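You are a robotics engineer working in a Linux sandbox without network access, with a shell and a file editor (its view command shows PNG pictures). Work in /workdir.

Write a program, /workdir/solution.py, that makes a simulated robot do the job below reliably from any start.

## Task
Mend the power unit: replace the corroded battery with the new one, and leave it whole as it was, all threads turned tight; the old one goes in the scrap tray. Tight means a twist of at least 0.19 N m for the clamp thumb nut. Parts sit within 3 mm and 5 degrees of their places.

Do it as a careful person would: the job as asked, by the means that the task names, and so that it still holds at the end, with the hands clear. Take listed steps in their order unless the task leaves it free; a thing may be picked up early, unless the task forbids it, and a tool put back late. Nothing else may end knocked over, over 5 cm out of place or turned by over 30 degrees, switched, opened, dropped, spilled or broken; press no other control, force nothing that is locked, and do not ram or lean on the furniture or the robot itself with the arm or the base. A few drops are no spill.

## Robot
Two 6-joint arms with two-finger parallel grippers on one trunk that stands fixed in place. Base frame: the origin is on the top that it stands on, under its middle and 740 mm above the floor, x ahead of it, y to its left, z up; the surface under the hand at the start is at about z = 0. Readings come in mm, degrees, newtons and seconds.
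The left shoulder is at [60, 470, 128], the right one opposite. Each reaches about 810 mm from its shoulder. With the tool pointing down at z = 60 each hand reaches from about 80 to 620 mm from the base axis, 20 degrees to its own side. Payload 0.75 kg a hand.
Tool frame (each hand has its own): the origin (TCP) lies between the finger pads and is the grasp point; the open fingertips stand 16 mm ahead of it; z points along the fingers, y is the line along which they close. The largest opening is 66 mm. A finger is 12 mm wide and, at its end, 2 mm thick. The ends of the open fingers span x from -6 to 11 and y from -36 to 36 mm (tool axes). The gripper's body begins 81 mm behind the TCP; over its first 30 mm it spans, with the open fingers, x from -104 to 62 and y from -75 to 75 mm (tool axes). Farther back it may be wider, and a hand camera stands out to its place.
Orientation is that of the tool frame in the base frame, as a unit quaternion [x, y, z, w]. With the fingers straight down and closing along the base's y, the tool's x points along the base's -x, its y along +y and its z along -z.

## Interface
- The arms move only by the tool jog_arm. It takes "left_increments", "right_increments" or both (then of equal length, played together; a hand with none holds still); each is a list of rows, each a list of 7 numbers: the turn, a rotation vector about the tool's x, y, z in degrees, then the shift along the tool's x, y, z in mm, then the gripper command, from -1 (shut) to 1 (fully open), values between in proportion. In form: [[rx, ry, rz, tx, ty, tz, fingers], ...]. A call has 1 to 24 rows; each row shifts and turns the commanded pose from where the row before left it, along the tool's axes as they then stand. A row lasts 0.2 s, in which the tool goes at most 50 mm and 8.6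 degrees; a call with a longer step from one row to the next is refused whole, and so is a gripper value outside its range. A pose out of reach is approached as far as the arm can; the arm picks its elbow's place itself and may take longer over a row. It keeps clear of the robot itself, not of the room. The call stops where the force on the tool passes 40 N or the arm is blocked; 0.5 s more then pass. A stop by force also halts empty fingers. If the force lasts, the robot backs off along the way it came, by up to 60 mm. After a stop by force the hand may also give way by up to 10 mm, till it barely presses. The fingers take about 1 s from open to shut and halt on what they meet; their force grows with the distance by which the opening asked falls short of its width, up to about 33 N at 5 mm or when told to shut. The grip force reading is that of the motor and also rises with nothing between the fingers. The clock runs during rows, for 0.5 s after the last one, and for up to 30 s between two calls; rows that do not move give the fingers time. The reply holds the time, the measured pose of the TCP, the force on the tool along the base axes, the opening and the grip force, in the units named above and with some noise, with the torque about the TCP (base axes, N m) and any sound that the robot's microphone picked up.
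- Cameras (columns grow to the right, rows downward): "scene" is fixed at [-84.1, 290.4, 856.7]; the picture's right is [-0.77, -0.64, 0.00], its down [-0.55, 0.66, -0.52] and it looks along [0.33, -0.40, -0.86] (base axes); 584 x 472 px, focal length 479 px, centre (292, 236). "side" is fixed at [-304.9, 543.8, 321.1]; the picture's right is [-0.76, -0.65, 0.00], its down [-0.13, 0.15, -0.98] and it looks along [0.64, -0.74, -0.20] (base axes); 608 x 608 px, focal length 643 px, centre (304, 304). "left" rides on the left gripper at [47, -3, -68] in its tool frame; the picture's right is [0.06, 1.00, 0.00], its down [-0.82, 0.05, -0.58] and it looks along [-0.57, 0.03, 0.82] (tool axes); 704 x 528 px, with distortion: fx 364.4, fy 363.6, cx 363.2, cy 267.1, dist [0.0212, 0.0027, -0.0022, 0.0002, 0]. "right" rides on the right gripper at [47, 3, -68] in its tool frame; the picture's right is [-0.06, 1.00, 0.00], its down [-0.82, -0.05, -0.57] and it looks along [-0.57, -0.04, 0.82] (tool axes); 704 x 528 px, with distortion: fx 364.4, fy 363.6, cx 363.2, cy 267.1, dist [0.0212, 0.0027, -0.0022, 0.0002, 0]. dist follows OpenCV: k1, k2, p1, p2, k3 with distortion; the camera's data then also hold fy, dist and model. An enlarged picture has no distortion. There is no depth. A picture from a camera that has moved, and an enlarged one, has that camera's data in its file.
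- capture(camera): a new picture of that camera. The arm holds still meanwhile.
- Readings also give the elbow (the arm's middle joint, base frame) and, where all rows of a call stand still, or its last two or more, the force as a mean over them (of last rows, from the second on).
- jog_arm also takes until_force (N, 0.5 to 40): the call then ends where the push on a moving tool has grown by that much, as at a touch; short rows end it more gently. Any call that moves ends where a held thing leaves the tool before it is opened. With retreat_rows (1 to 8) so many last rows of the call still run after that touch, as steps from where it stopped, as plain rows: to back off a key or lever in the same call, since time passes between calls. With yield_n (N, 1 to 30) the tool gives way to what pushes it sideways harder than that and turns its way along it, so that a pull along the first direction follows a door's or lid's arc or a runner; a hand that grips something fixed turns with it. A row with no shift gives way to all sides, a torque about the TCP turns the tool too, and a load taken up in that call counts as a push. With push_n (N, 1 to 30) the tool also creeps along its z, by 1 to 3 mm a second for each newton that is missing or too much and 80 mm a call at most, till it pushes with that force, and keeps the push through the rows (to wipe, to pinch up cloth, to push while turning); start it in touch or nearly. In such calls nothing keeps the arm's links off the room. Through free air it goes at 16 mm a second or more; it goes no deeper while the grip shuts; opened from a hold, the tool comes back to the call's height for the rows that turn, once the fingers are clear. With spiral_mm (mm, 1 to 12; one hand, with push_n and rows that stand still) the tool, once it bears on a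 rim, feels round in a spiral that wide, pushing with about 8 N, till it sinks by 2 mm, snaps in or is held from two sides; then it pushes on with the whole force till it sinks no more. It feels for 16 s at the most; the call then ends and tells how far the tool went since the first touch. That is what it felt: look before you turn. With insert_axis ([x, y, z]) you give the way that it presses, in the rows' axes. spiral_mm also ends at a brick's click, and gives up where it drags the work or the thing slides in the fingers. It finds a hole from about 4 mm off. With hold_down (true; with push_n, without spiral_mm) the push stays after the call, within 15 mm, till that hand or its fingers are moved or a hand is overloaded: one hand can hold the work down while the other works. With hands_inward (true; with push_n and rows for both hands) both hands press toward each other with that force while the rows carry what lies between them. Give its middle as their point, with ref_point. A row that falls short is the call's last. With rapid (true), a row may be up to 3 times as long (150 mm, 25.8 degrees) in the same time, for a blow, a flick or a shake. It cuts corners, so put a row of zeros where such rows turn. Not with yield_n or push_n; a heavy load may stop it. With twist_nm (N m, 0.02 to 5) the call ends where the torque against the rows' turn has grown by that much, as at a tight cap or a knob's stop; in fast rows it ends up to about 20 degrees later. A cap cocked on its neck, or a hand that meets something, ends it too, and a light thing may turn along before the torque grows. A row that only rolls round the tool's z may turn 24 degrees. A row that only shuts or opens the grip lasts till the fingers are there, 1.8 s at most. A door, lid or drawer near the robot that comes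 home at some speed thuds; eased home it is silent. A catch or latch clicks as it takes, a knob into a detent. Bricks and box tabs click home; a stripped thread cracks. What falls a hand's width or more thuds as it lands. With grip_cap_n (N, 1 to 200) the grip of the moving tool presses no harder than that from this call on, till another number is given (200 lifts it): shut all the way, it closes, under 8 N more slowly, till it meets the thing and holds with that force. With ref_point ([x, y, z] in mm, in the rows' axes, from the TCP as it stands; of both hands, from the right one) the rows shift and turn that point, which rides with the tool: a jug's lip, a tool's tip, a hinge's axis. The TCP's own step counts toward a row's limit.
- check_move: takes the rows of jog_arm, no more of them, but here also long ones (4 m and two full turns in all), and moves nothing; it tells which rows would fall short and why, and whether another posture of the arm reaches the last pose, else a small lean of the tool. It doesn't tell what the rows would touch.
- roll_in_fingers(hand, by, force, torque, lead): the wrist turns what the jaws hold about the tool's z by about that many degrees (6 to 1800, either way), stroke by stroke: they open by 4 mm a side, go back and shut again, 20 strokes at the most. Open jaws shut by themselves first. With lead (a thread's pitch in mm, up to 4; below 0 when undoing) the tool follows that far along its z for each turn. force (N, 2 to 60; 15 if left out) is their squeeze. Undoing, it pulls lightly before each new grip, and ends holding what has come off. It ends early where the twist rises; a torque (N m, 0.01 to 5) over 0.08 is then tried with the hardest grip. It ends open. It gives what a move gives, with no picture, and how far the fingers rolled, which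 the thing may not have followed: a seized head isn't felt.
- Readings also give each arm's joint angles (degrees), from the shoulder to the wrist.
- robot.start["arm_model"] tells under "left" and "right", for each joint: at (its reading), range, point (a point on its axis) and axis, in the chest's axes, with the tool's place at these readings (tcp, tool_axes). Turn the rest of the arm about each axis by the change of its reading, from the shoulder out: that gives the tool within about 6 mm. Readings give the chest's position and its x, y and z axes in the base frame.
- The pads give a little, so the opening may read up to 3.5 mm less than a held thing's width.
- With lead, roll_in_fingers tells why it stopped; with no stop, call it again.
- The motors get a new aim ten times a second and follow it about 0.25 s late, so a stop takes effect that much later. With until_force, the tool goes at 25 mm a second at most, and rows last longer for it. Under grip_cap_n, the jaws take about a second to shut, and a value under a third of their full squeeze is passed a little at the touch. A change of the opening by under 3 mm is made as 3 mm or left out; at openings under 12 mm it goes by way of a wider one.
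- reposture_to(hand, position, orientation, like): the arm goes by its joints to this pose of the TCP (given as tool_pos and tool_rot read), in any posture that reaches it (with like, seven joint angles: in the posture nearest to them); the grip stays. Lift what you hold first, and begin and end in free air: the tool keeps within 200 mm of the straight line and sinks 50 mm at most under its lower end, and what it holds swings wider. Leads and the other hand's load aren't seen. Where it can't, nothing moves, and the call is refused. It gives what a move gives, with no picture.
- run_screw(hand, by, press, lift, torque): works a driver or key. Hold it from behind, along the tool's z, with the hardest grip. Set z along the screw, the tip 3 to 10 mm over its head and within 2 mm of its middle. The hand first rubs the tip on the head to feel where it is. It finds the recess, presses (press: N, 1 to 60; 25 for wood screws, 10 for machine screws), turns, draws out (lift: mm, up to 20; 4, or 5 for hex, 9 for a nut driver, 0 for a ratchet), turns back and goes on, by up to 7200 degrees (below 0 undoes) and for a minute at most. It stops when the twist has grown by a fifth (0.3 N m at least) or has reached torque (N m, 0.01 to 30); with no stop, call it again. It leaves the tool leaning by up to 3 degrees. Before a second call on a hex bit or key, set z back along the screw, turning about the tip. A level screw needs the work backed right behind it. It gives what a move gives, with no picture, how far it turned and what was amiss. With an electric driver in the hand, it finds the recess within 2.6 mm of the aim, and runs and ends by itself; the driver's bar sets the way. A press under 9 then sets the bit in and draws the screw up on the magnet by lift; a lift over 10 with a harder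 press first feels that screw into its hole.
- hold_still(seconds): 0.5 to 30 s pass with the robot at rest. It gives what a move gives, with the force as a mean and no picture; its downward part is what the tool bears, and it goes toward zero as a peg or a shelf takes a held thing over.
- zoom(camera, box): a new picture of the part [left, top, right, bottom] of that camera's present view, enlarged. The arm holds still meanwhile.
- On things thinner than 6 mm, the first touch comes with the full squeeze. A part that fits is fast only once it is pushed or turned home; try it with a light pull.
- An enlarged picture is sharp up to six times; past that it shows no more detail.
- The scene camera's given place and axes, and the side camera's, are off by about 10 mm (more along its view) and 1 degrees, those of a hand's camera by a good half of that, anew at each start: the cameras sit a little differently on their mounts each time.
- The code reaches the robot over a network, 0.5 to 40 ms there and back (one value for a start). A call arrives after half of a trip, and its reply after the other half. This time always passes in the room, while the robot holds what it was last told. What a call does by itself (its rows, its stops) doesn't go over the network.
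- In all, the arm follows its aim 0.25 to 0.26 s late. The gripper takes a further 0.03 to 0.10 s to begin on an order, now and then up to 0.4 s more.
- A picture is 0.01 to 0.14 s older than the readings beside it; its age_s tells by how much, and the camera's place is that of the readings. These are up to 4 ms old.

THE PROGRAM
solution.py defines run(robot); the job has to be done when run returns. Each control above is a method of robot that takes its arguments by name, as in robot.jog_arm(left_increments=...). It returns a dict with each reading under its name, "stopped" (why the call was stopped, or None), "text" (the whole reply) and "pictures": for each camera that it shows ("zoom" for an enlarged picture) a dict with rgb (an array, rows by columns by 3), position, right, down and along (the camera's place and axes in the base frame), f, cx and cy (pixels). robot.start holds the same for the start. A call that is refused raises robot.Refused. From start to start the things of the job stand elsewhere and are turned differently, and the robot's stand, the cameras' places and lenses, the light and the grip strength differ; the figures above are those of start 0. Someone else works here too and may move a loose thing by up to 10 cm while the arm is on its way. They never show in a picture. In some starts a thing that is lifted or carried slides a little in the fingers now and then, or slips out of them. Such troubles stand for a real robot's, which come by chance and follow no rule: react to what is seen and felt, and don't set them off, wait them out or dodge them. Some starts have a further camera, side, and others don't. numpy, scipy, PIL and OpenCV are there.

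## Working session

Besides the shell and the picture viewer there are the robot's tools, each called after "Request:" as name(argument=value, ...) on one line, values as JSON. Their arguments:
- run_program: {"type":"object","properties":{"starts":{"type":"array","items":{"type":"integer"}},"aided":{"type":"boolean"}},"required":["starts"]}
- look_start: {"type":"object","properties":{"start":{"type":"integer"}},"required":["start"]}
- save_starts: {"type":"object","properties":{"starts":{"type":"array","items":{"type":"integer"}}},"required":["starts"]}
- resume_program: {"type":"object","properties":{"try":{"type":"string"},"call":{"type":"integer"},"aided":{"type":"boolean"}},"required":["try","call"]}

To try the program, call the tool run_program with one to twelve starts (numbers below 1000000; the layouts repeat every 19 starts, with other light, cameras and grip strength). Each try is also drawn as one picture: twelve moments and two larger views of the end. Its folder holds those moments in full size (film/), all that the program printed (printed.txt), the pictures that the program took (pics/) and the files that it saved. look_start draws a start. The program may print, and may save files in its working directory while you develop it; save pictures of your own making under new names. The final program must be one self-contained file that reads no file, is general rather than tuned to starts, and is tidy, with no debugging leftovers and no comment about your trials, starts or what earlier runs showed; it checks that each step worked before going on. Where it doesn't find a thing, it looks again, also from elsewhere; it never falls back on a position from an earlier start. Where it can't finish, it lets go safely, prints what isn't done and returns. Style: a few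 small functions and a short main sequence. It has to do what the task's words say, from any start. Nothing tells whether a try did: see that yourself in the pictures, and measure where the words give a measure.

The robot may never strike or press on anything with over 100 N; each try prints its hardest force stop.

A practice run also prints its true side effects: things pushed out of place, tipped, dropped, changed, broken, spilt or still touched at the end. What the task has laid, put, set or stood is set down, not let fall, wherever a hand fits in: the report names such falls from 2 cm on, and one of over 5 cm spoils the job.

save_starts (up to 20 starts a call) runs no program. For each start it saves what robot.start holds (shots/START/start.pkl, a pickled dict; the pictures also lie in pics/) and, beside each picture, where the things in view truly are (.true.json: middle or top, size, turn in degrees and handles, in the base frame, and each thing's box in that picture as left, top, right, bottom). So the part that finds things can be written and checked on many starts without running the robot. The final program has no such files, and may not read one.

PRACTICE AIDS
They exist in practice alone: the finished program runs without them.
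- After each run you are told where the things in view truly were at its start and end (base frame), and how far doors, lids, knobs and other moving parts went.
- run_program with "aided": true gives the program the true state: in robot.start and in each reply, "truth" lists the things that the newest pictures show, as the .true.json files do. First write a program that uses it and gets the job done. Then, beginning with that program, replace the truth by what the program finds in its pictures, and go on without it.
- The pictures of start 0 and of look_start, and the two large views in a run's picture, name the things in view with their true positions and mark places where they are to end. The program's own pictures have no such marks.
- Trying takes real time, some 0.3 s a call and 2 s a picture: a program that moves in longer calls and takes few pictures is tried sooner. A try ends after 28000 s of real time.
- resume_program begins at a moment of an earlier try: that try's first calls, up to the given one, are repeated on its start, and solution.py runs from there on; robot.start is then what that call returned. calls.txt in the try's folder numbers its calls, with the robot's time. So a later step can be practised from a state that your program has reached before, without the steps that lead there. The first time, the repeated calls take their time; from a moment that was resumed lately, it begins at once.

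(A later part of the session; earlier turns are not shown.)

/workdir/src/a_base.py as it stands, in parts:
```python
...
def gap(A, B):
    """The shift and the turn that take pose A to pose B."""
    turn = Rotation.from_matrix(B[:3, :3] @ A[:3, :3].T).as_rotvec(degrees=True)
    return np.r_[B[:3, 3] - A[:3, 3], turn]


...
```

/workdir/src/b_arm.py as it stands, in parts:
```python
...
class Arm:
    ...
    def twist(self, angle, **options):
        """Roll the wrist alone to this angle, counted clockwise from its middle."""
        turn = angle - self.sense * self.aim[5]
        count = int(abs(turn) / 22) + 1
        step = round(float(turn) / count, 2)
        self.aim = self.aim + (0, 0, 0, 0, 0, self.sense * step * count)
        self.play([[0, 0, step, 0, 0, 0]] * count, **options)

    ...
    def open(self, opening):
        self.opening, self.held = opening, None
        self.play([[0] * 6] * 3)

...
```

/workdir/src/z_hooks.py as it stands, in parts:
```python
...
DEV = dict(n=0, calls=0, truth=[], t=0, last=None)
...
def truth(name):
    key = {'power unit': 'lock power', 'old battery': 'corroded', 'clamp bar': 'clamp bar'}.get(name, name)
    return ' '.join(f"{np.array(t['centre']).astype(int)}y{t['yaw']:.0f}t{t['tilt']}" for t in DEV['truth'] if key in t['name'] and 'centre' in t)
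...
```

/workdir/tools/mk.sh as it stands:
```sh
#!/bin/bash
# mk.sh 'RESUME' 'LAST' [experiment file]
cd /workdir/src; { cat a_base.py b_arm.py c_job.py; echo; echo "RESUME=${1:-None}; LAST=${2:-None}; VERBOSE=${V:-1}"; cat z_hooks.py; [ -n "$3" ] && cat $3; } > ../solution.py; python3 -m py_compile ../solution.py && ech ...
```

Request:
resume_program(try="033_start0", call=153, aided=true)

```text
start 0: the program crashed; ended at 329 s after 61 calls; force stops 0; side effects: none; picture: runs/034_start0/film.png
truly, at the start (base frame, mm): new battery middle [218.0, 176.0, 28.0], turned 94.0 degrees; battery clamp bar middle [213.0, -80.0, 64.0], turned -90.0 degrees; clamp thumb nut middle [213.0, -12.0, 75.0], turned -90.0 degrees; clamp thumb nut middle [213.0, -148.0, 75.0], turned -90.0 degrees; battery connector middle [242.0, -80.0, 72.0], turned -90.0 degrees; corroded battery middle [213.0, -80.0, 35.0], turned -90.0 degrees; scrap tray top [251.0, -340.0, 4.0], turned -90.0 degrees; lock power unit middle [241.0, -50.0, 39.0], turned -90.0 degrees; leaflet middle [501.0, -3.0, 133.0], turned -98.0 degrees; scrap tray middle [251.0, -340.0, 15.0], turned -90.0 degrees
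truly, at the end (base frame, mm): new battery middle [122.0, -67.0, 28.0], turned -90.0 degrees; battery clamp bar middle [211.0, -88.0, 64.0], turned -89.0 degrees; clamp thumb nut middle [211.0, -20.0, 75.0], turned -90.0 degrees; clamp thumb nut middle [212.0, -156.0, 75.0], turned -2.0 degrees; battery connector middle [131.0, -173.0, 13.0], turned -89.0 degrees; corroded battery middle [212.0, -88.0, 35.0], turned -90.0 degrees; scrap tray top [251.0, -340.0, 4.0], turned -90.0 degrees; lock power unit middle [239.0, -58.0, 39.0], turned -90.0 degrees; scrap tray middle [251.0, -340.0, 15.0], turned -90.0 degrees; leaflet middle [501.0, -3.0, 133.0], turned -98.0 degrees; terminal block middle [586.0, 530.0, 8.0], turned -83.0 degrees; sealed screw tub middle [646.0, 430.0, 32.0], turned -86.0 degrees
 w 23.3 q 33.9 lag 1.14 Fz -0.4 T 0.04 [212 -13  75]y-91t0 [ 211 -149   75]y26t0 [211 -80  64]y-90t0
45      [ 0.06 -1.96 19.17] w 22.9 q 43.7 lag 1.34 Fz 0.3 T 0.1 [212 -13  75]y-91t0 [ 211 -149   75]y19t0 [211 -80  64]y-90t0
55      [ 0.05 -2.03 19.20] w 22.9 q 53.1 lag 1.90 Fz -0.6 T 0.19 [212 -13  75]y-91t0 [ 211 -149   75]y11t0 [211 -80  64]y-90t0
65      [-0.13 -2.24 19.48] w 22.9 q 62.4 lag 2.61 Fz -0.2 T 0.33 [212 -13  75]y-91t0 [ 211 -149   75]y4t0 [212 -80  64]y-90t0
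75      [-0.52 -2.33 19.57] w 22.9 q 72.3 lag 2.71 Fz -0.2 T 0.45 [212 -13  75]y-91t0 [ 211 -149   75]y-2t0 [212 -80  64]y-90t0
85      [-2.04 -1.80 19.50] w 23.7 q 82.5 lag 2.53 Fz 0.5 T 0.43 [212 -13  75]y-91t0 [ 211 -149   75]y-2t0 [212 -80  64]y-90t0
95      [-3.93 -0.07 19.56] w 22.6 q 93.5 lag 1.54 Fz 0.1 T 0.18 [212 -13  75]y-91t0 [ 211 -149   75]y-2t0 [212 -80  64]y-90t0
105     [-5.20  1.22 19.37] w 22.6 q 102.2 lag 2.76 Fz -1.3 T 0.37 [212 -13  75]y-91t0 [ 211 -149   75]y-2t0 [212 -80  64]y-90t0
115     [-5.69  3.14 19.68] w 21.1 q 112.5 lag 2.54 Fz -0.8 T 0.36 [212 -13  75]y-90t0 [ 211 -149   75]y-2t0 [212 -81  64]y-90t0
125     [-5.24  3.90 19.77] w 18.5 q 123.0 lag 1.97 Fz -3.5 T 0.17 [212 -15  75]y-90t0 [ 212 -151   75]y-2t0 [212 -83  64]y-90t0
135     [-3.89  4.88 20.68] w 15.5 q 133.0 lag 2.00 Fz -0.6 T 0.18 [212 -17  75]y-90t0 [ 212 -153   75]y-2t0 [212 -85  64]y-89t0
145     [-3.07  4.85 20.75] w 13.3 q 142.3 lag 2.66 Fz -1.1 T 0.41 [212 -19  75]y-90t0 [ 212 -155   75]y-2t0 [212 -87  64]y-89t0
    #168 jog_arm  ['stopped in row 1 (right hand): the held thing left the tool; the commanded pose is now the measured one']
Traceback (most recent call last):
  File "solution.py", line 1037, in run
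    if 'experiment' in globals(): return experiment(bench)
                                         ~~~~~~~~~~^^^^^^^
  File "solution.py", line 1062, in experiment
    arm.twist(a); say('%.0f' % a)
    ~~~~~~~~~^^^
  File "solution.py", line 541, in twist
    self.play([[0, 0, step, 0, 0, 0]] * count, **options)
    ~~~~~~~~~^^^^^^^^^^^^^^^^^^^^^^^^^^^^^^^^^^^^^^^^^^^^
  File "solution.py", line 467, in play
    raise Trouble(reply["stopped"])
<run_path>.Trouble: stopped in row 1 (right hand): the held thing left the tool; the commanded pose is now the measured one
```

```bash
cd /workdir; cat runs/034_start0/printed.txt | cut -c1-200 | head -75
```

```text
start   [-0.67 -2.92 23.83] w 22.9 q -164.6 lag 0.59 Fz 2.1 T 0.0 [212 -12  75]y-90t0 [ 211 -148   81]y16t2 [212 -80  64]y-90t0
first   [-0.35 -3.38 23.40] w 22.9 q 163.4 lag 1.59 Fz 0.3 T 0.04 [212 -13  75]y-91t0 [ 211 -149   80]y47t0 [212 -80  64]y-90t0
   stroke 1 [ 217.12 -151.69   91.89] 22.9 -1.5155631149898454 [1.3, 1.0, -0.4] [0.16, 0.12, 0.04]
stroke  [-0.29 -2.92 23.35] w 22.9 q 163.5 lag 1.52 Fz -0.4 T 0.04 [212 -13  75]y-91t0 [ 211 -149   79]y81t0 [212 -80  64]y-90t0
   stroke 1 [ 217.13 -151.61   92.27] 22.9 -1.9995145707841857 [-0.2, 1.2, 0.4] [0.05, 0.06, 0.01]
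stroke  [-0.28 -2.84 23.73] w 22.9 q 163.0 lag 2.00 Fz 0.4 T 0.01 [212 -13  75]y-91t0 [ 211 -149   78]y117t0 [212 -80  64]y-90t0
   stroke 1 [ 217.34 -150.46   91.86] 22.9 -1.8846106678060437 [0.8, 1.9, 0.3] [-0.09, 0.28, 0.03]
stroke  [-0.06 -1.69 23.32] w 22.9 q 163.1 lag 1.88 Fz 0.3 T 0.03 [212 -13  75]y-91t0 [ 211 -149   77]y152t0 [212 -80  64]y-90t0
   stroke 1 [ 217.20 -150.82   89.71] 22.9 -1.552323453710244 [0.9, -0.1, -0.5] [-0.06, 0.26, 0.04]
stroke  [-0.20 -2.05 21.17] w 22.9 q 163.5 lag 1.55 Fz -0.5 T 0.04 [212 -13  75]y-91t0 [ 211 -149   76]y-172t0 [212 -80  64]y-90t0
   stroke 1 [ 217.29 -151.15   88.40] 22.9 -1.4022531149016686 [1.1, 0.3, 0.0] [0.0, 0.23, 0.03]
stroke  [-0.11 -2.39 19.86] w 22.9 q 163.6 lag 1.40 Fz 0.0 T 0.03 [212 -13  75]y-91t0 [ 211 -149   76]y-138t0 [212 -80  64]y-90t0
shut    [-0.61 -2.66 19.87] w 23.7 q -165.6 lag 0.56 Fz 0.9 T 0.02 [212 -13  75]y-91t0 [ 211 -149   76]y-137t0 [212 -80  64]y-90t0
-155    [-0.71 -2.58 19.86] w 23.7 q -156.4 lag 1.38 Fz 0.5 T 0.07 [212 -13  75]y-91t0 [ 211 -149   76]y-146t0 [212 -80  64]y-90t0
-145    [-0.81 -2.38 19.85] w 23.7 q -146.3 lag 1.29 Fz 0.1 T 0.01 [212 -13  75]y-91t0 [ 211 -149   76]y-156t0 [212 -80  64]y-90t0
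-135    [-0.92 -2.27 19.85] w 23.7 q -136.2 lag 1.21 Fz 0.3 T 0.04 [212 -13  75]y-91t0 [ 211 -149   75]y-166t0 [212 -80  64]y-90t0
-125    [-0.92 -2.28 19.74] w 23.7 q -126.1 lag 1.11 Fz -0.1 T 0.06 [212 -13  75]y-91t0 [ 211 -149   75]y-176t0 [212 -80  64]y-90t0
-115    [-1.12 -2.20 19.72] w 23.7 q -116.6 lag 1.58 Fz -0.4 T 0.05 [212 -13  75]y-91t0 [ 211 -149   75]y174t0 [212 -80  64]y-90t0
-105    [-1.13 -2.10 19.74] w 23.3 q -106.4 lag 1.38 Fz 0.2 T 0.0 [212 -13  75]y-91t0 [ 211 -149   75]y164t0 [212 -80  64]y-90t0
-95     [-1.14 -1.97 19.76] w 23.3 q -96.3 lag 1.28 Fz -1.0 T 0.07 [212 -13  75]y-91t0 [ 211 -149   75]y154t0 [212 -80  64]y-90t0
-85     [-1.04 -1.89 19.65] w 23.3 q -86.3 lag 1.28 Fz 0.8 T 0.04 [212 -13  75]y-91t0 [ 211 -149   75]y144t0 [212 -80  64]y-90t0
-75     [-0.95 -1.78 19.66] w 23.3 q -76.4 lag 1.42 Fz 0.3 T 0.04 [212 -13  75]y-91t0 [ 211 -149   75]y134t0 [212 -80  64]y-90t0
-65     [-0.95 -1.67 19.66] w 23.3 q -66.6 lag 1.60 Fz 0.6 T 0.09 [212 -13  75]y-91t0 [ 211 -149   75]y125t0 [212 -80  64]y-90t0
-55     [-0.76 -1.65 19.69] w 23.3 q -56.1 lag 1.09 Fz 0.3 T 0.03 [212 -13  75]y-91t0 [ 211 -149   75]y114t0 [212 -80  64]y-90t0
-45     [-0.65 -1.67 19.56] w 23.3 q -46.5 lag 1.51 Fz 0.1 T 0.04 [212 -13  75]y-91t0 [ 211 -149   75]y105t0 [212 -80  64]y-90t0
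-35     [-0.36 -1.56 19.27] w 23.3 q -36.2 lag 1.16 Fz 0.1 T 0.0 [212 -13  75]y-91t0 [ 211 -149   75]y95t0 [212 -80  64]y-90t0
-25     [-0.27 -1.54 19.30] w 23.3 q -26.2 lag 1.23 Fz 0.1 T 0.02 [212 -13  75]y-91t0 [ 211 -149   75]y85t0 [211 -80  64]y-90t0
-15     [-0.18 -1.61 19.32] w 23.3 q -15.9 lag 0.88 Fz 0.5 T -0.01 [212 -13  75]y-91t0 [ 211 -149   75]y75t0 [211 -80  64]y-90t0
-5      [-0.07 -1.61 19.32] w 23.3 q -6.0 lag 1.02 Fz -0.3 T 0.01 [212 -13  75]y-91t0 [ 211 -149   75]y65t0 [211 -80  64]y-90t0
5       [ 0.04 -1.72 19.31] w 23.3 q 3.7 lag 1.29 Fz -0.6 T -0.01 [212 -13  75]y-91t0 [ 211 -149   75]y55t0 [211 -80  64]y-90t0
15      [ 0.05 -1.75 19.28] w 23.3 q 13.7 lag 1.29 Fz 0.6 T 0.06 [212 -13  75]y-91t0 [ 211 -149   75]y46t0 [211 -80  64]y-90t0
25      [ 0.14 -1.81 19.32] w 23.3 q 24.0 lag 1.03 Fz 0.5 T -0.01 [212 -13  75]y-91t0 [ 211 -149   75]y36t0 [211 -80  64]y-90t0
35      [ 0.15 -1.95 19.20] w 23.3 q 33.9 lag 1.14 Fz -0.4 T 0.04 [212 -13  75]y-91t0 [ 211 -149   75]y26t0 [211 -80  64]y-90t0
45      [ 0.06 -1.96 19.17] w 22.9 q 43.7 lag 1.34 Fz 0.3 T 0.1 [212 -13  75]y-91t0 [ 211 -149   75]y19t0 [211 -80  64]y-90t0
55      [ 0.05 -2.03 19.20] w 22.9 q 53.1 lag 1.90 Fz -0.6 T 0.19 [212 -13  75]y-91t0 [ 211 -149   75]y11t0 [211 -80  64]y-90t0
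65      [-0.13 -2.24 19.48] w 22.9 q 62.4 lag 2.61 Fz -0.2 T 0.33 [212 -13  75]y-91t0 [ 211 -149   75]y4t0 [212 -80  64]y-90t0
75      [-0.52 -2.33 19.57] w 22.9 q 72.3 lag 2.71 Fz -0.2 T 0.45 [212 -13  75]y-91t0 [ 211 -149   75]y-2t0 [212 -80  64]y-90t0
85      [-2.04 -1.80 19.50] w 23.7 q 82.5 lag 2.53 Fz 0.5 T 0.43 [212 -13  75]y-91t0 [ 211 -149   75]y-2t0 [212 -80  64]y-90t0
95      [-3.93 -0.07 19.56] w 22.6 q 93.5 lag 1.54 Fz 0.1 T 0.18 [212 -13  75]y-91t0 [ 211 -149   75]y-2t0 [212 -80  64]y-90t0
105     [-5.20  1.22 19.37] w 22.6 q 102.2 lag 2.76 Fz -1.3 T 0.37 [212 -13  75]y-91t0 [ 211 -149   75]y-2t0 [212 -80  64]y-90t0
115     [-5.69  3.14 19.68] w 21.1 q 112.5 lag 2.54 Fz -0.8 T 0.36 [212 -13  75]y-90t0 [ 211 -149   75]y-2t0 [212 -81  64]y-90t0
125     [-5.24  3.90 19.77] w 18.5 q 123.0 lag 1.97 Fz -3.5 T 0.17 [212 -15  75]y-90t0 [ 212 -151   75]y-2t0 [212 -83  64]y-90t0
135     [-3.89  4.88 20.68] w 15.5 q 133.0 lag 2.00 Fz -0.6 T 0.18 [212 -17  75]y-90t0 [ 212 -153   75]y-2t0 [212 -85  64]y-89t0
145     [-3.07  4.85 20.75] w 13.3 q 142.3 lag 2.66 Fz -1.1 T 0.41 [212 -19  75]y-90t0 [ 212 -155   75]y-2t0 [212 -87  64]y-89t0
    #168 jog_arm  ['stopped in row 1 (right hand): the held thing left the tool; the commanded pose is now the measured one']
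Traceback (most recent call last):
  File "solution.py", line 1037, in run
    if 'experiment' in globals(): return experiment(bench)
                                         ~~~~~~~~~~^^^^^^^
  File "solution.py", line 1062, in experiment
    arm.twist(a); say('%.0f' % a)
    ~~~~~~~~~^^^
  File "solution.py", line 541, in twist
    self.play([[0, 0, step, 0, 0, 0]] * count, **options)
    ~~~~~~~~~^^^^^^^^^^^^^^^^^^^^^^^^^^^^^^^^^^^^^^^^^^^^
  File "solution.py", line 467, in play
    raise Trouble(reply["stopped"])
<run_path>.Trouble: stopped in row 1 (right hand): the held thing left the tool; the commanded pose is now the measured one
```

```bash
cd /workdir; tail -3 runs/029_start0/calls.txt; cat > src/x1.py <<'EOF'
def experiment(bench):
    np.set_printoptions(precision=2, suppress=True, linewidth=220, sign=' ', floatmode='fixed')
    arm = bench.arms[1]; r = bench.robot; nut = bench.nuts[1]; seat = bench.unit.pose @ nut.seat
    arm.aim = arm.q.copy(); arm.opening = 0
    r.capture(camera='left')
    def say(tag):
        rep = DEV['reply']
        print('%-7s' % tag, gap(seat, arm.pose)[:3], 'w', arm.width, 'q %.1f lag %.2f' % (arm.sense * arm.q[5], arm.sense * (arm.aim[5] - arm.q[5])), 'Fz', arm.force[2], 'T', rep['left_torque'][2], truth('thumb nut')[:24], truth('clamp bar'), truth('new batt'))
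    for k in range(2):
        arm.open(34); arm.twist(-165); arm.open(0); say('shut')
        for a in range(-155, 166, 10):
            arm.twist(a); say('%.0f' % a)
            if norm(gap(seat, arm.pose)[:2]) > 5 or DEV['reply']['left_torque'][2] > 0.45: break
        else: continue
        break
    arm.open(34); arm.twist(100); arm.open(0); say('shut')
    for a in range(95, 20, -5):
        arm.twist(a); say('%.0f' % a)
        if norm(gap(seat, arm.pose)[:2]) > 5: break
EOF
tools/mk.sh '("028_start0","CONN")' None x1.py
```

```text
517 697.5 s jog_arm
518 698.2 s jog_arm
519 698.9 s jog_arm
built
```

Request:
resume_program(try="029_start0", call=519, aided=true)

```text
start 0: the program ran to its end; ended at 769 s after 82 calls; force stops 0; side effects: pu nut0 is still touched; picture: runs/035_start0/film.png
truly, at the start (base frame, mm): new battery middle [218.0, 176.0, 28.0], turned 94.0 degrees; battery clamp bar middle [213.0, -80.0, 64.0], turned -90.0 degrees; clamp thumb nut middle [213.0, -12.0, 75.0], turned -90.0 degrees; clamp thumb nut middle [213.0, -148.0, 75.0], turned -90.0 degrees; battery connector middle [242.0, -80.0, 72.0], turned -90.0 degrees; corroded battery middle [213.0, -80.0, 35.0], turned -90.0 degrees; scrap tray top [251.0, -340.0, 4.0], turned -90.0 degrees; lock power unit middle [241.0, -50.0, 39.0], turned -90.0 degrees; leaflet middle [501.0, -3.0, 133.0], turned -98.0 degrees; scrap tray middle [251.0, -340.0, 15.0], turned -90.0 degrees
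truly, at the end (base frame, mm): new battery middle [212.0, -80.0, 35.0], turned -90.0 degrees; battery clamp bar middle [210.0, -78.0, 76.0], turned -92.0 degrees; clamp thumb nut middle [213.0, -12.0, 73.0], turned 6.0 degrees; clamp thumb nut middle [143.0, -246.0, 6.0], turned -124.0 degrees; battery connector middle [131.0, -173.0, 13.0], turned -89.0 degrees; corroded battery middle [252.0, -342.0, 32.0], turned -90.0 degrees; scrap tray top [251.0, -340.0, 4.0], turned -90.0 degrees; lock power unit middle [240.0, -50.0, 39.0], turned -90.0 degrees; leaflet middle [501.0, -3.0, 133.0], turned -98.0 degrees; scrap tray middle [251.0, -340.0, 15.0], turned -90.0 degrees
23.7 q 53.5 lag 1.54 Fz 1.4 T 0.37 [213 -12  73]y-40t0 [ 14 [210 -78  76]y-91t15 [212 -80  34]y-90t0
65      [  3.37   2.25  18.61] w 22.9 q 64.4 lag 0.62 Fz 1.2 T 0.13 [213 -12  73]y-41t0 [ 14 [210 -78  77]y-91t15 [212 -80  35]y-90t0
75      [  4.94   3.11  18.47] w 22.6 q 73.5 lag 1.53 Fz -0.4 T 0.28 [213 -12  73]y-41t0 [ 14 [210 -78  77]y-91t15 [212 -80  35]y-90t0
shut    [-0.32 -0.06 19.22] w 23.7 q 100.1 lag -0.14 Fz 0.0 T 0.02 [213 -12  73]y-41t0 [ 14 [210 -78  77]y-91t15 [212 -80  35]y-90t0
95      [-0.31 -0.15 19.22] w 23.7 q 96.1 lag -1.11 Fz 0.6 T -0.11 [213 -12  73]y-37t0 [ 14 [210 -78  76]y-91t15 [212 -80  35]y-90t0
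90      [-0.41 -0.17 19.24] w 23.7 q 92.1 lag -2.12 Fz 1.2 T -0.35 [213 -12  73]y-34t0 [ 14 [210 -78  76]y-91t15 [212 -80  35]y-90t0
85      [-0.71 -0.27 19.23] w 23.7 q 86.8 lag -1.76 Fz 0.4 T -0.27 [213 -12  73]y-33t0 [ 14 [210 -78  76]y-91t15 [212 -80  35]y-90t0
80      [-0.89 -0.67 19.22] w 23.7 q 81.3 lag -1.33 Fz 1.3 T -0.26 [213 -12  73]y-31t0 [ 14 [210 -78  76]y-91t15 [212 -80  35]y-90t0
75      [-1.08 -0.87 19.31] w 23.7 q 76.5 lag -1.47 Fz 0.5 T -0.18 [213 -12  73]y-31t0 [ 14 [210 -78  76]y-91t15 [212 -80  35]y-90t0
70      [-0.59 -0.65 19.31] w 23.3 q 71.0 lag -1.03 Fz 1.3 T -0.09 [213 -12  73]y-31t0 [ 14 [210 -78  76]y-91t15 [212 -80  35]y-90t0
65      [-0.49 -0.55 19.20] w 22.9 q 66.6 lag -1.56 Fz 1.6 T -0.22 [213 -12  73]y-30t0 [ 14 [210 -78  76]y-91t15 [212 -80  35]y-90t0
60      [-0.38 -0.56 19.00] w 22.9 q 62.3 lag -2.31 Fz 1.3 T -0.33 [213 -12  73]y-29t0 [ 14 [210 -78  77]y-91t15 [212 -80  35]y-90t0
55      [-0.29 -0.53 19.08] w 22.9 q 57.0 lag -2.00 Fz 0.8 T -0.4 [213 -12  73]y-24t0 [ 14 [210 -78  77]y-91t15 [212 -80  35]y-90t0
50      [-0.29 -0.55 19.11] w 22.9 q 52.1 lag -2.12 Fz 0.7 T -0.35 [213 -12  73]y-19t0 [ 14 [210 -78  77]y-91t15 [212 -80  35]y-90t0
45      [-0.28 -0.54 19.08] w 22.9 q 46.3 lag -1.27 Fz -0.3 T -0.22 [213 -12  73]y-14t0 [ 14 [210 -78  77]y-92t15 [212 -80  35]y-90t0
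40      [-0.18 -0.54 19.09] w 22.9 q 41.2 lag -1.20 Fz -0.1 T -0.17 [213 -12  73]y-8t0 [ 143 [210 -78  76]y-92t15 [212 -80  35]y-90t0
35      [-0.19 -0.53 19.09] w 22.9 q 36.0 lag -0.97 Fz 0.6 T -0.1 [213 -12  73]y-3t0 [ 143 [210 -78  76]y-92t14 [212 -80  35]y-90t0
30      [-0.18 -0.54 19.08] w 22.9 q 31.3 lag -1.35 Fz -0.5 T -0.24 [213 -12  73]y1t0 [ 143  [210 -78  76]y-92t14 [212 -80  35]y-90t0
25      [-0.19 -0.54 19.10] w 22.9 q 26.8 lag -1.82 Fz -0.7 T -0.26 [213 -12  73]y6t0 [ 143  [210 -78  76]y-92t14 [212 -80  35]y-90t0
```

```bash
cd /workdir; cat runs/035_start0/printed.txt | cut -c1-200 | head -95
```

```text
shut    [-0.03  0.43 17.74] w 23.3 q -164.6 lag -0.35 Fz -0.1 T -0.04 [213 -12  75]y121t0 [ 14 [213 -80  67]y-90t3 [212 -80  35]y-91t0
-155    [  0.07   0.44  17.72] w 23.3 q -155.5 lag 0.48 Fz -0.7 T 0.05 [213 -12  75]y112t0 [ 14 [213 -80  67]y-90t3 [212 -80  35]y-91t0
-145    [  0.16   0.55  17.71] w 23.3 q -145.2 lag 0.20 Fz 0.2 T 0.03 [213 -12  75]y102t0 [ 14 [213 -80  67]y-90t3 [212 -80  35]y-91t0
-135    [  0.36   0.54  17.73] w 23.3 q -135.3 lag 0.30 Fz 0.4 T 0.04 [213 -12  75]y93t0 [ 143 [213 -80  67]y-90t3 [212 -80  35]y-90t0
-125    [  0.58   0.37  17.80] w 23.3 q -125.3 lag 0.26 Fz -0.2 T 0.06 [213 -12  75]y83t0 [ 143 [213 -80  67]y-90t3 [212 -80  35]y-90t0
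-115    [  0.68   0.26  17.82] w 23.3 q -115.2 lag 0.22 Fz 0.3 T 0.09 [213 -12  74]y73t0 [ 143 [213 -80  67]y-90t3 [212 -80  35]y-90t0
-105    [  0.88   0.17  17.81] w 23.3 q -105.2 lag 0.22 Fz -0.3 T 0.06 [213 -12  74]y64t0 [ 143 [212 -80  67]y-90t4 [212 -80  35]y-90t0
-95     [ 0.99 -0.02 17.80] w 23.3 q -95.3 lag 0.26 Fz 0.3 T 0.03 [213 -12  74]y54t0 [ 143 [212 -80  67]y-90t4 [212 -80  35]y-90t0
-85     [ 1.20 -0.03 17.60] w 22.9 q -85.3 lag 0.27 Fz -0.4 T 0.05 [213 -12  74]y45t0 [ 143 [212 -80  67]y-90t4 [212 -80  35]y-90t0
-75     [ 1.31 -0.22 17.70] w 22.9 q -75.1 lag 0.13 Fz -3.7 T 0.07 [213 -12  74]y35t0 [ 143 [212 -80  67]y-90t4 [212 -80  35]y-90t0
-65     [ 1.21 -0.43 17.60] w 22.9 q -65.6 lag 0.62 Fz -1.3 T 0.1 [213 -12  74]y26t0 [ 143 [212 -80  67]y-90t4 [212 -80  35]y-90t0
-55     [ 1.02 -0.72 17.70] w 22.9 q -55.5 lag 0.51 Fz -1.5 T 0.1 [213 -12  74]y16t0 [ 143 [212 -80  68]y-90t5 [212 -80  35]y-90t0
-45     [ 0.94 -0.90 17.67] w 22.9 q -45.7 lag 0.74 Fz -1.4 T 0.09 [213 -12  74]y6t0 [ 143  [212 -80  68]y-90t5 [212 -80  35]y-90t0
-35     [ 0.74 -1.12 17.70] w 22.9 q -35.6 lag 0.61 Fz -0.5 T 0.06 [213 -12  74]y-3t0 [ 143 [212 -80  68]y-90t5 [212 -80  35]y-90t0
-25     [ 0.65 -1.22 17.68] w 22.9 q -25.6 lag 0.63 Fz 0.0 T 0.08 [213 -12  74]y-13t0 [ 14 [212 -80  68]y-90t5 [212 -80  35]y-90t0
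-15     [ 0.75 -1.22 17.69] w 22.9 q -15.3 lag 0.30 Fz -0.2 T 0.04 [213 -12  74]y-23t0 [ 14 [212 -80  69]y-90t7 [212 -80  35]y-90t0
-5      [ 0.54 -1.21 17.68] w 22.9 q -5.3 lag 0.33 Fz -0.2 T 0.04 [213 -12  74]y-33t0 [ 14 [212 -80  70]y-90t7 [212 -80  35]y-90t0
5       [ 0.35 -1.21 17.67] w 22.9 q 4.7 lag 0.30 Fz -0.3 T 0.06 [213 -12  74]y-42t0 [ 14 [212 -80  70]y-90t7 [212 -80  35]y-90t0
15      [ 0.25 -1.23 17.69] w 22.9 q 14.7 lag 0.26 Fz 0.5 T 0.04 [213 -12  74]y-52t0 [ 14 [212 -80  70]y-90t7 [212 -80  35]y-90t0
25      [-0.06 -1.13 17.79] w 22.9 q 24.9 lag 0.15 Fz 0.3 T 0.03 [213 -12  74]y-62t0 [ 14 [212 -80  70]y-90t8 [212 -80  35]y-90t0
35      [-0.15 -1.11 17.76] w 22.9 q 34.4 lag 0.65 Fz -0.5 T 0.05 [213 -12  74]y-72t0 [ 14 [212 -80  70]y-90t7 [212 -80  35]y-90t0
45      [-0.27 -1.02 17.78] w 22.9 q 44.6 lag 0.40 Fz -0.4 T 0.03 [213 -12  74]y-82t0 [ 14 [212 -79  71]y-90t8 [212 -80  35]y-90t0
55      [-0.47 -0.95 17.70] w 22.9 q 54.8 lag 0.24 Fz 0.6 T 0.03 [213 -12  74]y-92t0 [ 14 [212 -79  71]y-90t8 [212 -80  35]y-90t0
65      [-0.47 -0.85 17.69] w 22.9 q 64.8 lag 0.17 Fz 0.4 T 0.04 [213 -12  74]y-102t0 [ 1 [212 -79  71]y-90t8 [212 -80  35]y-90t0
75      [-0.57 -0.75 17.69] w 22.9 q 74.6 lag 0.45 Fz -0.5 T -0.04 [213 -12  74]y-112t0 [ 1 [212 -79  71]y-90t8 [212 -80  35]y-90t0
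85      [-0.88 -0.76 17.61] w 22.9 q 84.4 lag 0.59 Fz 0.5 T 0.06 [213 -12  74]y-122t0 [ 1 [211 -79  71]y-90t9 [212 -80  35]y-90t0
95      [-0.87 -0.66 17.49] w 22.9 q 94.7 lag 0.32 Fz -0.1 T 0.05 [213 -12  74]y-132t0 [ 1 [211 -79  71]y-90t9 [212 -80  35]y-90t0
105     [-0.89 -0.47 17.52] w 22.9 q 104.7 lag 0.26 Fz 1.1 T 0.03 [213 -12  74]y-142t0 [ 1 [211 -79  71]y-91t9 [212 -80  35]y-90t0
115     [-0.89 -0.38 17.52] w 22.9 q 114.7 lag 0.27 Fz 0.3 T 0.04 [213 -12  74]y-152t0 [ 1 [211 -79  71]y-91t9 [212 -80  35]y-90t0
125     [-0.81 -0.28 17.54] w 22.9 q 124.9 lag 0.06 Fz 0.1 T 0.07 [213 -12  74]y-162t0 [ 1 [211 -79  72]y-91t9 [212 -80  35]y-90t0
135     [-0.72  0.12 17.53] w 22.9 q 134.8 lag 0.19 Fz 3.0 T 0.03 [213 -12  74]y-172t0 [ 1 [210 -79  72]y-91t9 [212 -80  35]y-90t0
145     [-0.61  0.23 17.51] w 22.9 q 144.6 lag 0.39 Fz 5.4 T 0.11 [213 -12  74]y178t0 [ 14 [210 -79  72]y-91t10 [212 -80  35]y-90t0
155     [-0.53  0.32 17.54] w 22.9 q 154.5 lag 0.53 Fz 0.0 T 0.1 [213 -12  74]y169t0 [ 14 [210 -79  73]y-91t11 [212 -80  35]y-90t0
165     [-0.43  0.42 17.54] w 22.9 q 164.6 lag 0.42 Fz -0.3 T 0.11 [213 -12  74]y159t0 [ 14 [210 -79  73]y-91t11 [212 -80  35]y-90t0
shut    [-0.11 -0.14 18.90] w 22.9 q -164.7 lag -0.39 Fz -0.9 T -0.02 [213 -12  74]y159t0 [ 14 [210 -79  73]y-91t11 [212 -80  35]y-90t0
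-155    [-0.10 -0.14 18.89] w 22.9 q -155.4 lag 0.41 Fz -0.5 T 0.06 [213 -12  74]y151t0 [ 14 [210 -79  73]y-91t11 [212 -80  35]y-90t0
-145    [-0.11 -0.14 18.92] w 22.9 q -145.5 lag 0.45 Fz 0.4 T 0.11 [213 -12  74]y142t0 [ 14 [210 -79  73]y-91t11 [212 -80  35]y-90t0
-135    [-0.02 -0.05 18.92] w 22.9 q -135.6 lag 0.63 Fz 0.0 T 0.15 [213 -12  74]y133t0 [ 14 [210 -79  74]y-91t12 [212 -80  35]y-90t0
-125    [ 0.08 -0.04 18.82] w 22.9 q -125.9 lag 0.86 Fz 1.1 T 0.15 [213 -12  74]y124t0 [ 14 [210 -79  74]y-91t12 [212 -80  35]y-90t0
-115    [ 0.09 -0.05 18.81] w 22.9 q -115.3 lag 0.30 Fz 0.6 T 0.1 [213 -12  74]y113t0 [ 14 [210 -79  74]y-91t12 [212 -80  35]y-90t0
-105    [ 0.39 -0.13 18.80] w 22.9 q -105.5 lag 0.53 Fz 0.1 T 0.17 [213 -12  74]y104t0 [ 14 [210 -79  74]y-91t12 [212 -80  35]y-90t0
-95     [ 0.48 -0.13 18.82] w 22.9 q -95.8 lag 0.83 Fz -0.9 T 0.19 [213 -12  74]y95t0 [ 143 [210 -78  74]y-91t13 [212 -80  35]y-90t0
-85     [ 0.50 -0.23 18.80] w 22.9 q -85.9 lag 0.91 Fz 0.3 T 0.15 [213 -12  74]y85t0 [ 143 [210 -78  75]y-91t13 [212 -80  35]y-90t0
-75     [ 0.50 -0.25 18.73] w 22.9 q -75.0 lag 0.03 Fz -0.5 T 0.09 [213 -12  73]y74t0 [ 143 [210 -78  74]y-91t13 [212 -80  35]y-90t0
-65     [ 0.49 -0.34 18.73] w 22.9 q -66.1 lag 1.10 Fz 0.2 T 0.25 [213 -12  73]y66t0 [ 143 [210 -78  75]y-91t13 [212 -80  35]y-90t0
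-55     [ 0.49 -0.34 18.72] w 22.9 q -56.1 lag 1.05 Fz 0.4 T 0.28 [213 -12  73]y56t0 [ 143 [210 -78  75]y-91t14 [212 -80  35]y-90t0
-45     [ 0.40 -0.44 18.72] w 22.9 q -45.9 lag 0.90 Fz 0.7 T 0.19 [213 -12  73]y46t0 [ 143 [210 -78  75]y-91t14 [212 -80  35]y-90t0
-35     [ 0.40 -0.42 18.70] w 22.9 q -35.7 lag 0.66 Fz 0.1 T 0.11 [213 -12  73]y36t0 [ 143 [210 -78  75]y-91t13 [212 -80  35]y-90t0
-25     [ 0.19 -0.35 18.73] w 22.9 q -26.3 lag 1.31 Fz -0.2 T 0.35 [213 -12  73]y28t0 [ 143 [210 -78  75]y-91t14 [212 -80  35]y-90t0
-15     [ 0.19 -0.35 18.74] w 22.9 q -16.6 lag 1.56 Fz -0.2 T 0.31 [213 -12  73]y18t0 [ 143 [210 -78  76]y-91t14 [212 -80  35]y-90t0
-5      [ 0.19 -0.34 18.72] w 22.9 q -6.0 lag 0.97 Fz 0.3 T 0.2 [213 -12  73]y8t0 [ 143  [210 -78  76]y-91t15 [212 -80  35]y-90t0
5       [ 0.09 -0.33 18.71] w 22.9 q 3.7 lag 1.26 Fz -0.4 T 0.29 [213 -12  73]y-2t0 [ 143 [210 -78  76]y-91t14 [212 -80  35]y-90t0
15      [  0.07   0.05  18.73] w 22.9 q 13.2 lag 1.78 Fz 0.1 T 0.45 [213 -12  73]y-9t0 [ 143 [210 -78  76]y-91t15 [212 -80  34]y-90t0
25      [-0.05  0.44 18.75] w 23.3 q 23.3 lag 1.71 Fz 0.0 T 0.43 [213 -12  73]y-16t0 [ 14 [210 -78  77]y-91t15 [212 -80  34]y-90t0
35      [  0.14   0.54  18.66] w 23.3 q 33.7 lag 1.30 Fz 4.1 T 0.34 [213 -12  73]y-26t0 [ 14 [210 -78  77]y-91t15 [212 -80  35]y-90t0
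45      [  0.36   0.46  18.62] w 23.3 q 44.0 lag 0.96 Fz 0.5 T 0.29 [213 -12  73]y-37t0 [ 14 [210 -78  76]y-91t15 [212 -80  35]y-90t0
55      [  1.11   1.48  18.73] w 23.7 q 53.5 lag 1.54 Fz 1.4 T 0.37 [213 -12  73]y-40t0 [ 14 [210 -78  76]y-91t15 [212 -80  34]y-90t0
65      [  3.37   2.25  18.61] w 22.9 q 64.4 lag 0.62 Fz 1.2 T 0.13 [213 -12  73]y-41t0 [ 14 [210 -78  77]y-91t15 [212 -80  35]y-90t0
75      [  4.94   3.11  18.47] w 22.6 q 73.5 lag 1.53 Fz -0.4 T 0.28 [213 -12  73]y-41t0 [ 14 [210 -78  77]y-91t15 [212 -80  35]y-90t0
shut    [-0.32 -0.06 19.22] w 23.7 q 100.1 lag -0.14 Fz 0.0 T 0.02 [213 -12  73]y-41t0 [ 14 [210 -78  77]y-91t15 [212 -80  35]y-90t0
95      [-0.31 -0.15 19.22] w 23.7 q 96.1 lag -1.11 Fz 0.6 T -0.11 [213 -12  73]y-37t0 [ 14 [210 -78  76]y-91t15 [212 -80  35]y-90t0
90      [-0.41 -0.17 19.24] w 23.7 q 92.1 lag -2.12 Fz 1.2 T -0.35 [213 -12  73]y-34t0 [ 14 [210 -78  76]y-91t15 [212 -80  35]y-90t0
85      [-0.71 -0.27 19.23] w 23.7 q 86.8 lag -1.76 Fz 0.4 T -0.27 [213 -12  73]y-33t0 [ 14 [210 -78  76]y-91t15 [212 -80  35]y-90t0
80      [-0.89 -0.67 19.22] w 23.7 q 81.3 lag -1.33 Fz 1.3 T -0.26 [213 -12  73]y-31t0 [ 14 [210 -78  76]y-91t15 [212 -80  35]y-90t0
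75      [-1.08 -0.87 19.31] w 23.7 q 76.5 lag -1.47 Fz 0.5 T -0.18 [213 -12  73]y-31t0 [ 14 [210 -78  76]y-91t15 [212 -80  35]y-90t0
70      [-0.59 -0.65 19.31] w 23.3 q 71.0 lag -1.03 Fz 1.3 T -0.09 [213 -12  73]y-31t0 [ 14 [210 -78  76]y-91t15 [212 -80  35]y-90t0
65      [-0.49 -0.55 19.20] w 22.9 q 66.6 lag -1.56 Fz 1.6 T -0.22 [213 -12  73]y-30t0 [ 14 [210 -78  76]y-91t15 [212 -80  35]y-90t0
60      [-0.38 -0.56 19.00] w 22.9 q 62.3 lag -2.31 Fz 1.3 T -0.33 [213 -12  73]y-29t0 [ 14 [210 -78  77]y-91t15 [212 -80  35]y-90t0
55      [-0.29 -0.53 19.08] w 22.9 q 57.0 lag -2.00 Fz 0.8 T -0.4 [213 -12  73]y-24t0 [ 14 [210 -78  77]y-91t15 [212 -80  35]y-90t0
50      [-0.29 -0.55 19.11] w 22.9 q 52.1 lag -2.12 Fz 0.7 T -0.35 [213 -12  73]y-19t0 [ 14 [210 -78  77]y-91t15 [212 -80  35]y-90t0
45      [-0.28 -0.54 19.08] w 22.9 q 46.3 lag -1.27 Fz -0.3 T -0.22 [213 -12  73]y-14t0 [ 14 [210 -78  77]y-92t15 [212 -80  35]y-90t0
40      [-0.18 -0.54 19.09] w 22.9 q 41.2 lag -1.20 Fz -0.1 T -0.17 [213 -12  73]y-8t0 [ 143 [210 -78  76]y-92t15 [212 -80  35]y-90t0
35      [-0.19 -0.53 19.09] w 22.9 q 36.0 lag -0.97 Fz 0.6 T -0.1 [213 -12  73]y-3t0 [ 143 [210 -78  76]y-92t14 [212 -80  35]y-90t0
30      [-0.18 -0.54 19.08] w 22.9 q 31.3 lag -1.35 Fz -0.5 T -0.24 [213 -12  73]y1t0 [ 143  [210 -78  76]y-92t14 [212 -80  35]y-90t0
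25      [-0.19 -0.54 19.10] w 22.9 q 26.8 lag -1.82 Fz -0.7 T -0.26 [213 -12  73]y6t0 [ 143  [210 -78  76]y-92t14 [212 -80  35]y-90t0
```

```bash
cd /workdir; grep -c . runs/034_start0/calls.txt; tail -2 runs/034_start0/calls.txt; cat > src/x1.py <<'EOF'
def experiment(bench):
    np.set_printoptions(precision=2, suppress=True, linewidth=220, sign=' ', floatmode='fixed')
    arm = bench.arms[0]; r = bench.robot; nut = bench.nuts[0]; seat = bench.unit.pose @ nut.seat
    arm.aim = arm.q.copy(); arm.opening = 0
    r.capture(camera='right')
    def say(tag):
        rep = DEV['reply']
        print('%-7s' % tag, gap(seat, arm.pose)[:3], 'w', arm.width, 'q %.1f lag %.2f' % (arm.sense * arm.q[5], arm.sense * (arm.aim[5] - arm.q[5])), 'Fz', arm.force[2], 'T', rep['right_torque'][2], truth('thumb nut')[24:], truth('clamp bar'))
    a0 = arm.sense * arm.q[5]; say('start')
    for a in [*np.arange(-3, -50, -3), *np.arange(-60, -130, -20), *np.arange(-100, -50, 20), *np.arange(-50, 40, 3)]:
        arm.twist(a0 + a); say('%.0f' % a)
        if norm(gap(seat, arm.pose)[:2]) > 5: break
EOF
tools/mk.sh '("017_start0","nut0")' None x1.py
```

```text
214
213 327.7 s jog_arm
214 329.0 s jog_arm
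built
```

Request:
resume_program(try="034_start0", call=206, aided=true)

```text
start 0: the program crashed; ended at 322 s after 1 calls; force stops 0; side effects: pu nut1 is still touched; picture: runs/036_start0/film.png
truly, at the start (base frame, mm): new battery middle [218.0, 176.0, 28.0], turned 94.0 degrees; battery clamp bar middle [213.0, -80.0, 64.0], turned -90.0 degrees; clamp thumb nut middle [213.0, -12.0, 75.0], turned -90.0 degrees; clamp thumb nut middle [213.0, -148.0, 75.0], turned -90.0 degrees; battery connector middle [242.0, -80.0, 72.0], turned -90.0 degrees; corroded battery middle [213.0, -80.0, 35.0], turned -90.0 degrees; scrap tray top [251.0, -340.0, 4.0], turned -90.0 degrees; lock power unit middle [241.0, -50.0, 39.0], turned -90.0 degrees; leaflet middle [501.0, -3.0, 133.0], turned -98.0 degrees; scrap tray middle [251.0, -340.0, 15.0], turned -90.0 degrees
truly, at the end (base frame, mm): new battery middle [122.0, -67.0, 28.0], turned -90.0 degrees; battery clamp bar middle [212.0, -80.0, 64.0], turned -90.0 degrees; clamp thumb nut middle [212.0, -13.0, 75.0], turned -91.0 degrees; clamp thumb nut middle [211.0, -149.0, 75.0], turned -2.0 degrees; battery connector middle [131.0, -173.0, 13.0], turned -89.0 degrees; corroded battery middle [212.0, -81.0, 35.0], turned -91.0 degrees; scrap tray top [251.0, -340.0, 4.0], turned -90.0 degrees; lock power unit middle [240.0, -51.0, 39.0], turned -91.0 degrees; scrap tray middle [251.0, -340.0, 15.0], turned -90.0 degrees; leaflet middle [501.0, -3.0, 133.0], turned -98.0 degrees; terminal block middle [586.0, 530.0, 8.0], turned -83.0 degrees; sealed screw tub middle [646.0, 430.0, 32.0], turned -86.0 degrees
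Traceback (most recent call last):
  File "solution.py", line 1037, in run
    if 'experiment' in globals(): return experiment(bench)
                                         ~~~~~~~~~~^^^^^^^
  File "solution.py", line 1053, in experiment
    a0 = arm.sense * arm.q[5]; say('start')
                               ~~~^^^^^^^^^
  File "solution.py", line 1052, in say
    print('%-7s' % tag, gap(seat, arm.pose)[:3], 'w', arm.width, 'q %.1f lag %.2f' % (arm.sense * arm.q[5], arm.sense * (arm.aim[5] - arm.q[5])), 'Fz', arm.force[2], 'T', rep['right_torque'][2], truth('thumb nut')[24:], truth('clamp bar'))
                                                                                                                                                                           ~~~^^^^^^^^^^^^^^^^
KeyError: 'right_torque'
```

```bash
cd /workdir; cat runs/036_start0/printed.txt | cut -c1-200 | head -45
```

```text
Traceback (most recent call last):
  File "solution.py", line 1037, in run
    if 'experiment' in globals(): return experiment(bench)
                                         ~~~~~~~~~~^^^^^^^
  File "solution.py", line 1053, in experiment
    a0 = arm.sense * arm.q[5]; say('start')
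                               ~~~^^^^^^^^^
  File "solution.py", line 1052, in say
    print('%-7s' % tag, gap(seat, arm.pose)[:3], 'w', arm.width, 'q %.1f lag %.2f' % (arm.sense * arm.q[5], arm.sense * (arm.aim[5] - arm.q[5])), 'Fz', arm.force[2], 'T', rep['right_torque'][2], truth
                                                                                                                                                                           ~~~^^^^^^^^^^^^^^^^
KeyError: 'right_torque'
```

```bash
cd /workdir; sed -i "s/; say('start')$//" src/x1.py; tools/mk.sh '("017_start0","nut0")' None x1.py
```

```text
built
```

Request:
resume_program(try="034_start0", call=206, aided=true)

```text
start 0: the program ran to its end; ended at 358 s after 50 calls; force stops 0; side effects: pu nut1 is still touched; picture: runs/037_start0/film.png
truly, at the start (base frame, mm): new battery middle [218.0, 176.0, 28.0], turned 94.0 degrees; battery clamp bar middle [213.0, -80.0, 64.0], turned -90.0 degrees; clamp thumb nut middle [213.0, -12.0, 75.0], turned -90.0 degrees; clamp thumb nut middle [213.0, -148.0, 75.0], turned -90.0 degrees; battery connector middle [242.0, -80.0, 72.0], turned -90.0 degrees; corroded battery middle [213.0, -80.0, 35.0], turned -90.0 degrees; scrap tray top [251.0, -340.0, 4.0], turned -90.0 degrees; lock power unit middle [241.0, -50.0, 39.0], turned -90.0 degrees; leaflet middle [501.0, -3.0, 133.0], turned -98.0 degrees; scrap tray middle [251.0, -340.0, 15.0], turned -90.0 degrees
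truly, at the end (base frame, mm): new battery middle [122.0, -67.0, 28.0], turned -90.0 degrees; battery clamp bar middle [212.0, -80.0, 64.0], turned -90.0 degrees; clamp thumb nut middle [212.0, -13.0, 75.0], turned -91.0 degrees; clamp thumb nut middle [211.0, -149.0, 75.0], turned -2.0 degrees; battery connector middle [131.0, -173.0, 13.0], turned -89.0 degrees; corroded battery middle [212.0, -81.0, 35.0], turned -91.0 degrees; scrap tray top [251.0, -340.0, 4.0], turned -90.0 degrees; lock power unit middle [240.0, -51.0, 39.0], turned -91.0 degrees; scrap tray middle [251.0, -340.0, 15.0], turned -90.0 degrees; leaflet middle [501.0, -3.0, 133.0], turned -98.0 degrees; terminal block middle [586.0, 530.0, 8.0], turned -83.0 degrees; sealed screw tub middle [646.0, 430.0, 32.0], turned -86.0 degrees
-44     [-0.40 -2.42 19.40] w 22.9 q 29.6 lag -1.39 Fz 0.7 T 0.07 1 -149   75]y35t0 [211 -80  64]y-90t0
-41     [-0.52 -2.30 19.42] w 22.9 q 32.6 lag -1.40 Fz -0.3 T 0.03 1 -149   75]y32t0 [211 -80  64]y-90t0
-38     [-0.51 -2.31 19.42] w 22.9 q 35.4 lag -1.20 Fz -1.1 T 0.04 1 -149   75]y29t0 [211 -80  64]y-90t0
-35     [-0.51 -2.33 19.41] w 22.9 q 38.5 lag -1.30 Fz 0.1 T 0.04 1 -149   75]y26t0 [212 -80  64]y-90t0
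-32     [-0.51 -2.32 19.40] w 22.9 q 41.4 lag -1.13 Fz 0.2 T 0.11 1 -149   75]y23t0 [212 -80  64]y-90t0
-29     [-0.50 -2.34 19.39] w 22.9 q 44.5 lag -1.23 Fz 0.0 T 0.14 1 -149   75]y20t0 [212 -80  64]y-90t0
-26     [-0.51 -2.32 19.42] w 22.9 q 47.5 lag -1.27 Fz -1.1 T 0.17 1 -149   75]y17t0 [212 -80  64]y-90t0
-23     [-0.52 -2.29 19.44] w 22.9 q 50.4 lag -1.15 Fz -0.2 T 0.18 1 -149   75]y14t0 [212 -80  64]y-90t0
-20     [-0.53 -2.22 19.49] w 22.9 q 53.3 lag -1.12 Fz 0.4 T 0.23 1 -149   75]y12t0 [212 -80  64]y-90t0
-17     [-0.53 -2.24 19.47] w 22.9 q 56.3 lag -1.05 Fz 0.2 T 0.28 1 -149   75]y9t0 [212 -80  64]y-90t0
-14     [-0.63 -2.21 19.39] w 22.9 q 59.0 lag -0.81 Fz 1.6 T 0.24 1 -149   75]y7t0 [212 -80  64]y-90t0
-11     [-0.62 -2.27 19.44] w 22.9 q 61.6 lag -0.36 Fz -0.6 T 0.27 1 -149   75]y5t0 [212 -80  64]y-90t0
-8      [-0.63 -2.26 19.46] w 22.9 q 64.7 lag -0.49 Fz 0.5 T 0.32 1 -149   75]y2t0 [212 -80  64]y-90t0
-5      [-0.74 -2.24 19.38] w 22.9 q 67.8 lag -0.53 Fz -0.4 T 0.33 1 -149   75]y-1t0 [212 -80  64]y-90t0
-2      [-0.84 -2.22 19.38] w 22.9 q 70.6 lag -0.39 Fz 0.4 T 0.38 1 -149   75]y-2t0 [212 -80  64]y-90t0
1       [-1.03 -2.24 19.56] w 22.9 q 73.4 lag -0.13 Fz 0.4 T 0.45 1 -149   75]y-2t0 [212 -80  64]y-90t0
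4       [-1.65 -2.02 19.37] w 23.3 q 76.4 lag -0.15 Fz 2.2 T 0.47 1 -149   75]y-2t0 [212 -80  64]y-90t0
7       [-2.45 -1.73 19.54] w 23.3 q 79.5 lag -0.27 Fz 2.3 T 0.37 1 -149   75]y-2t0 [212 -80  64]y-90t0
10      [-2.97 -1.46 19.53] w 23.7 q 82.6 lag -0.38 Fz 1.4 T 0.36 1 -149   75]y-2t0 [212 -80  64]y-90t0
13      [-3.48 -1.02 19.37] w 23.3 q 86.3 lag -1.03 Fz 0.7 T 0.25 1 -149   75]y-2t0 [212 -80  64]y-90t0
16      [-4.01 -0.37 19.35] w 22.9 q 89.3 lag -1.06 Fz 0.4 T 0.12 1 -149   75]y-2t0 [212 -80  64]y-90t0
19      [-4.24  0.15 19.16] w 22.6 q 92.2 lag -1.02 Fz 0.0 T 0.19 1 -149   75]y-2t0 [212 -80  64]y-90t0
22      [-4.56  0.54 19.16] w 22.6 q 94.6 lag -0.40 Fz -0.2 T 0.25 1 -149   75]y-2t0 [212 -80  64]y-90t0
25      [-5.19  1.06 19.47] w 22.2 q 97.6 lag -0.42 Fz -2.6 T 0.35 1 -149   75]y-2t0 [212 -80  64]y-90t0
```

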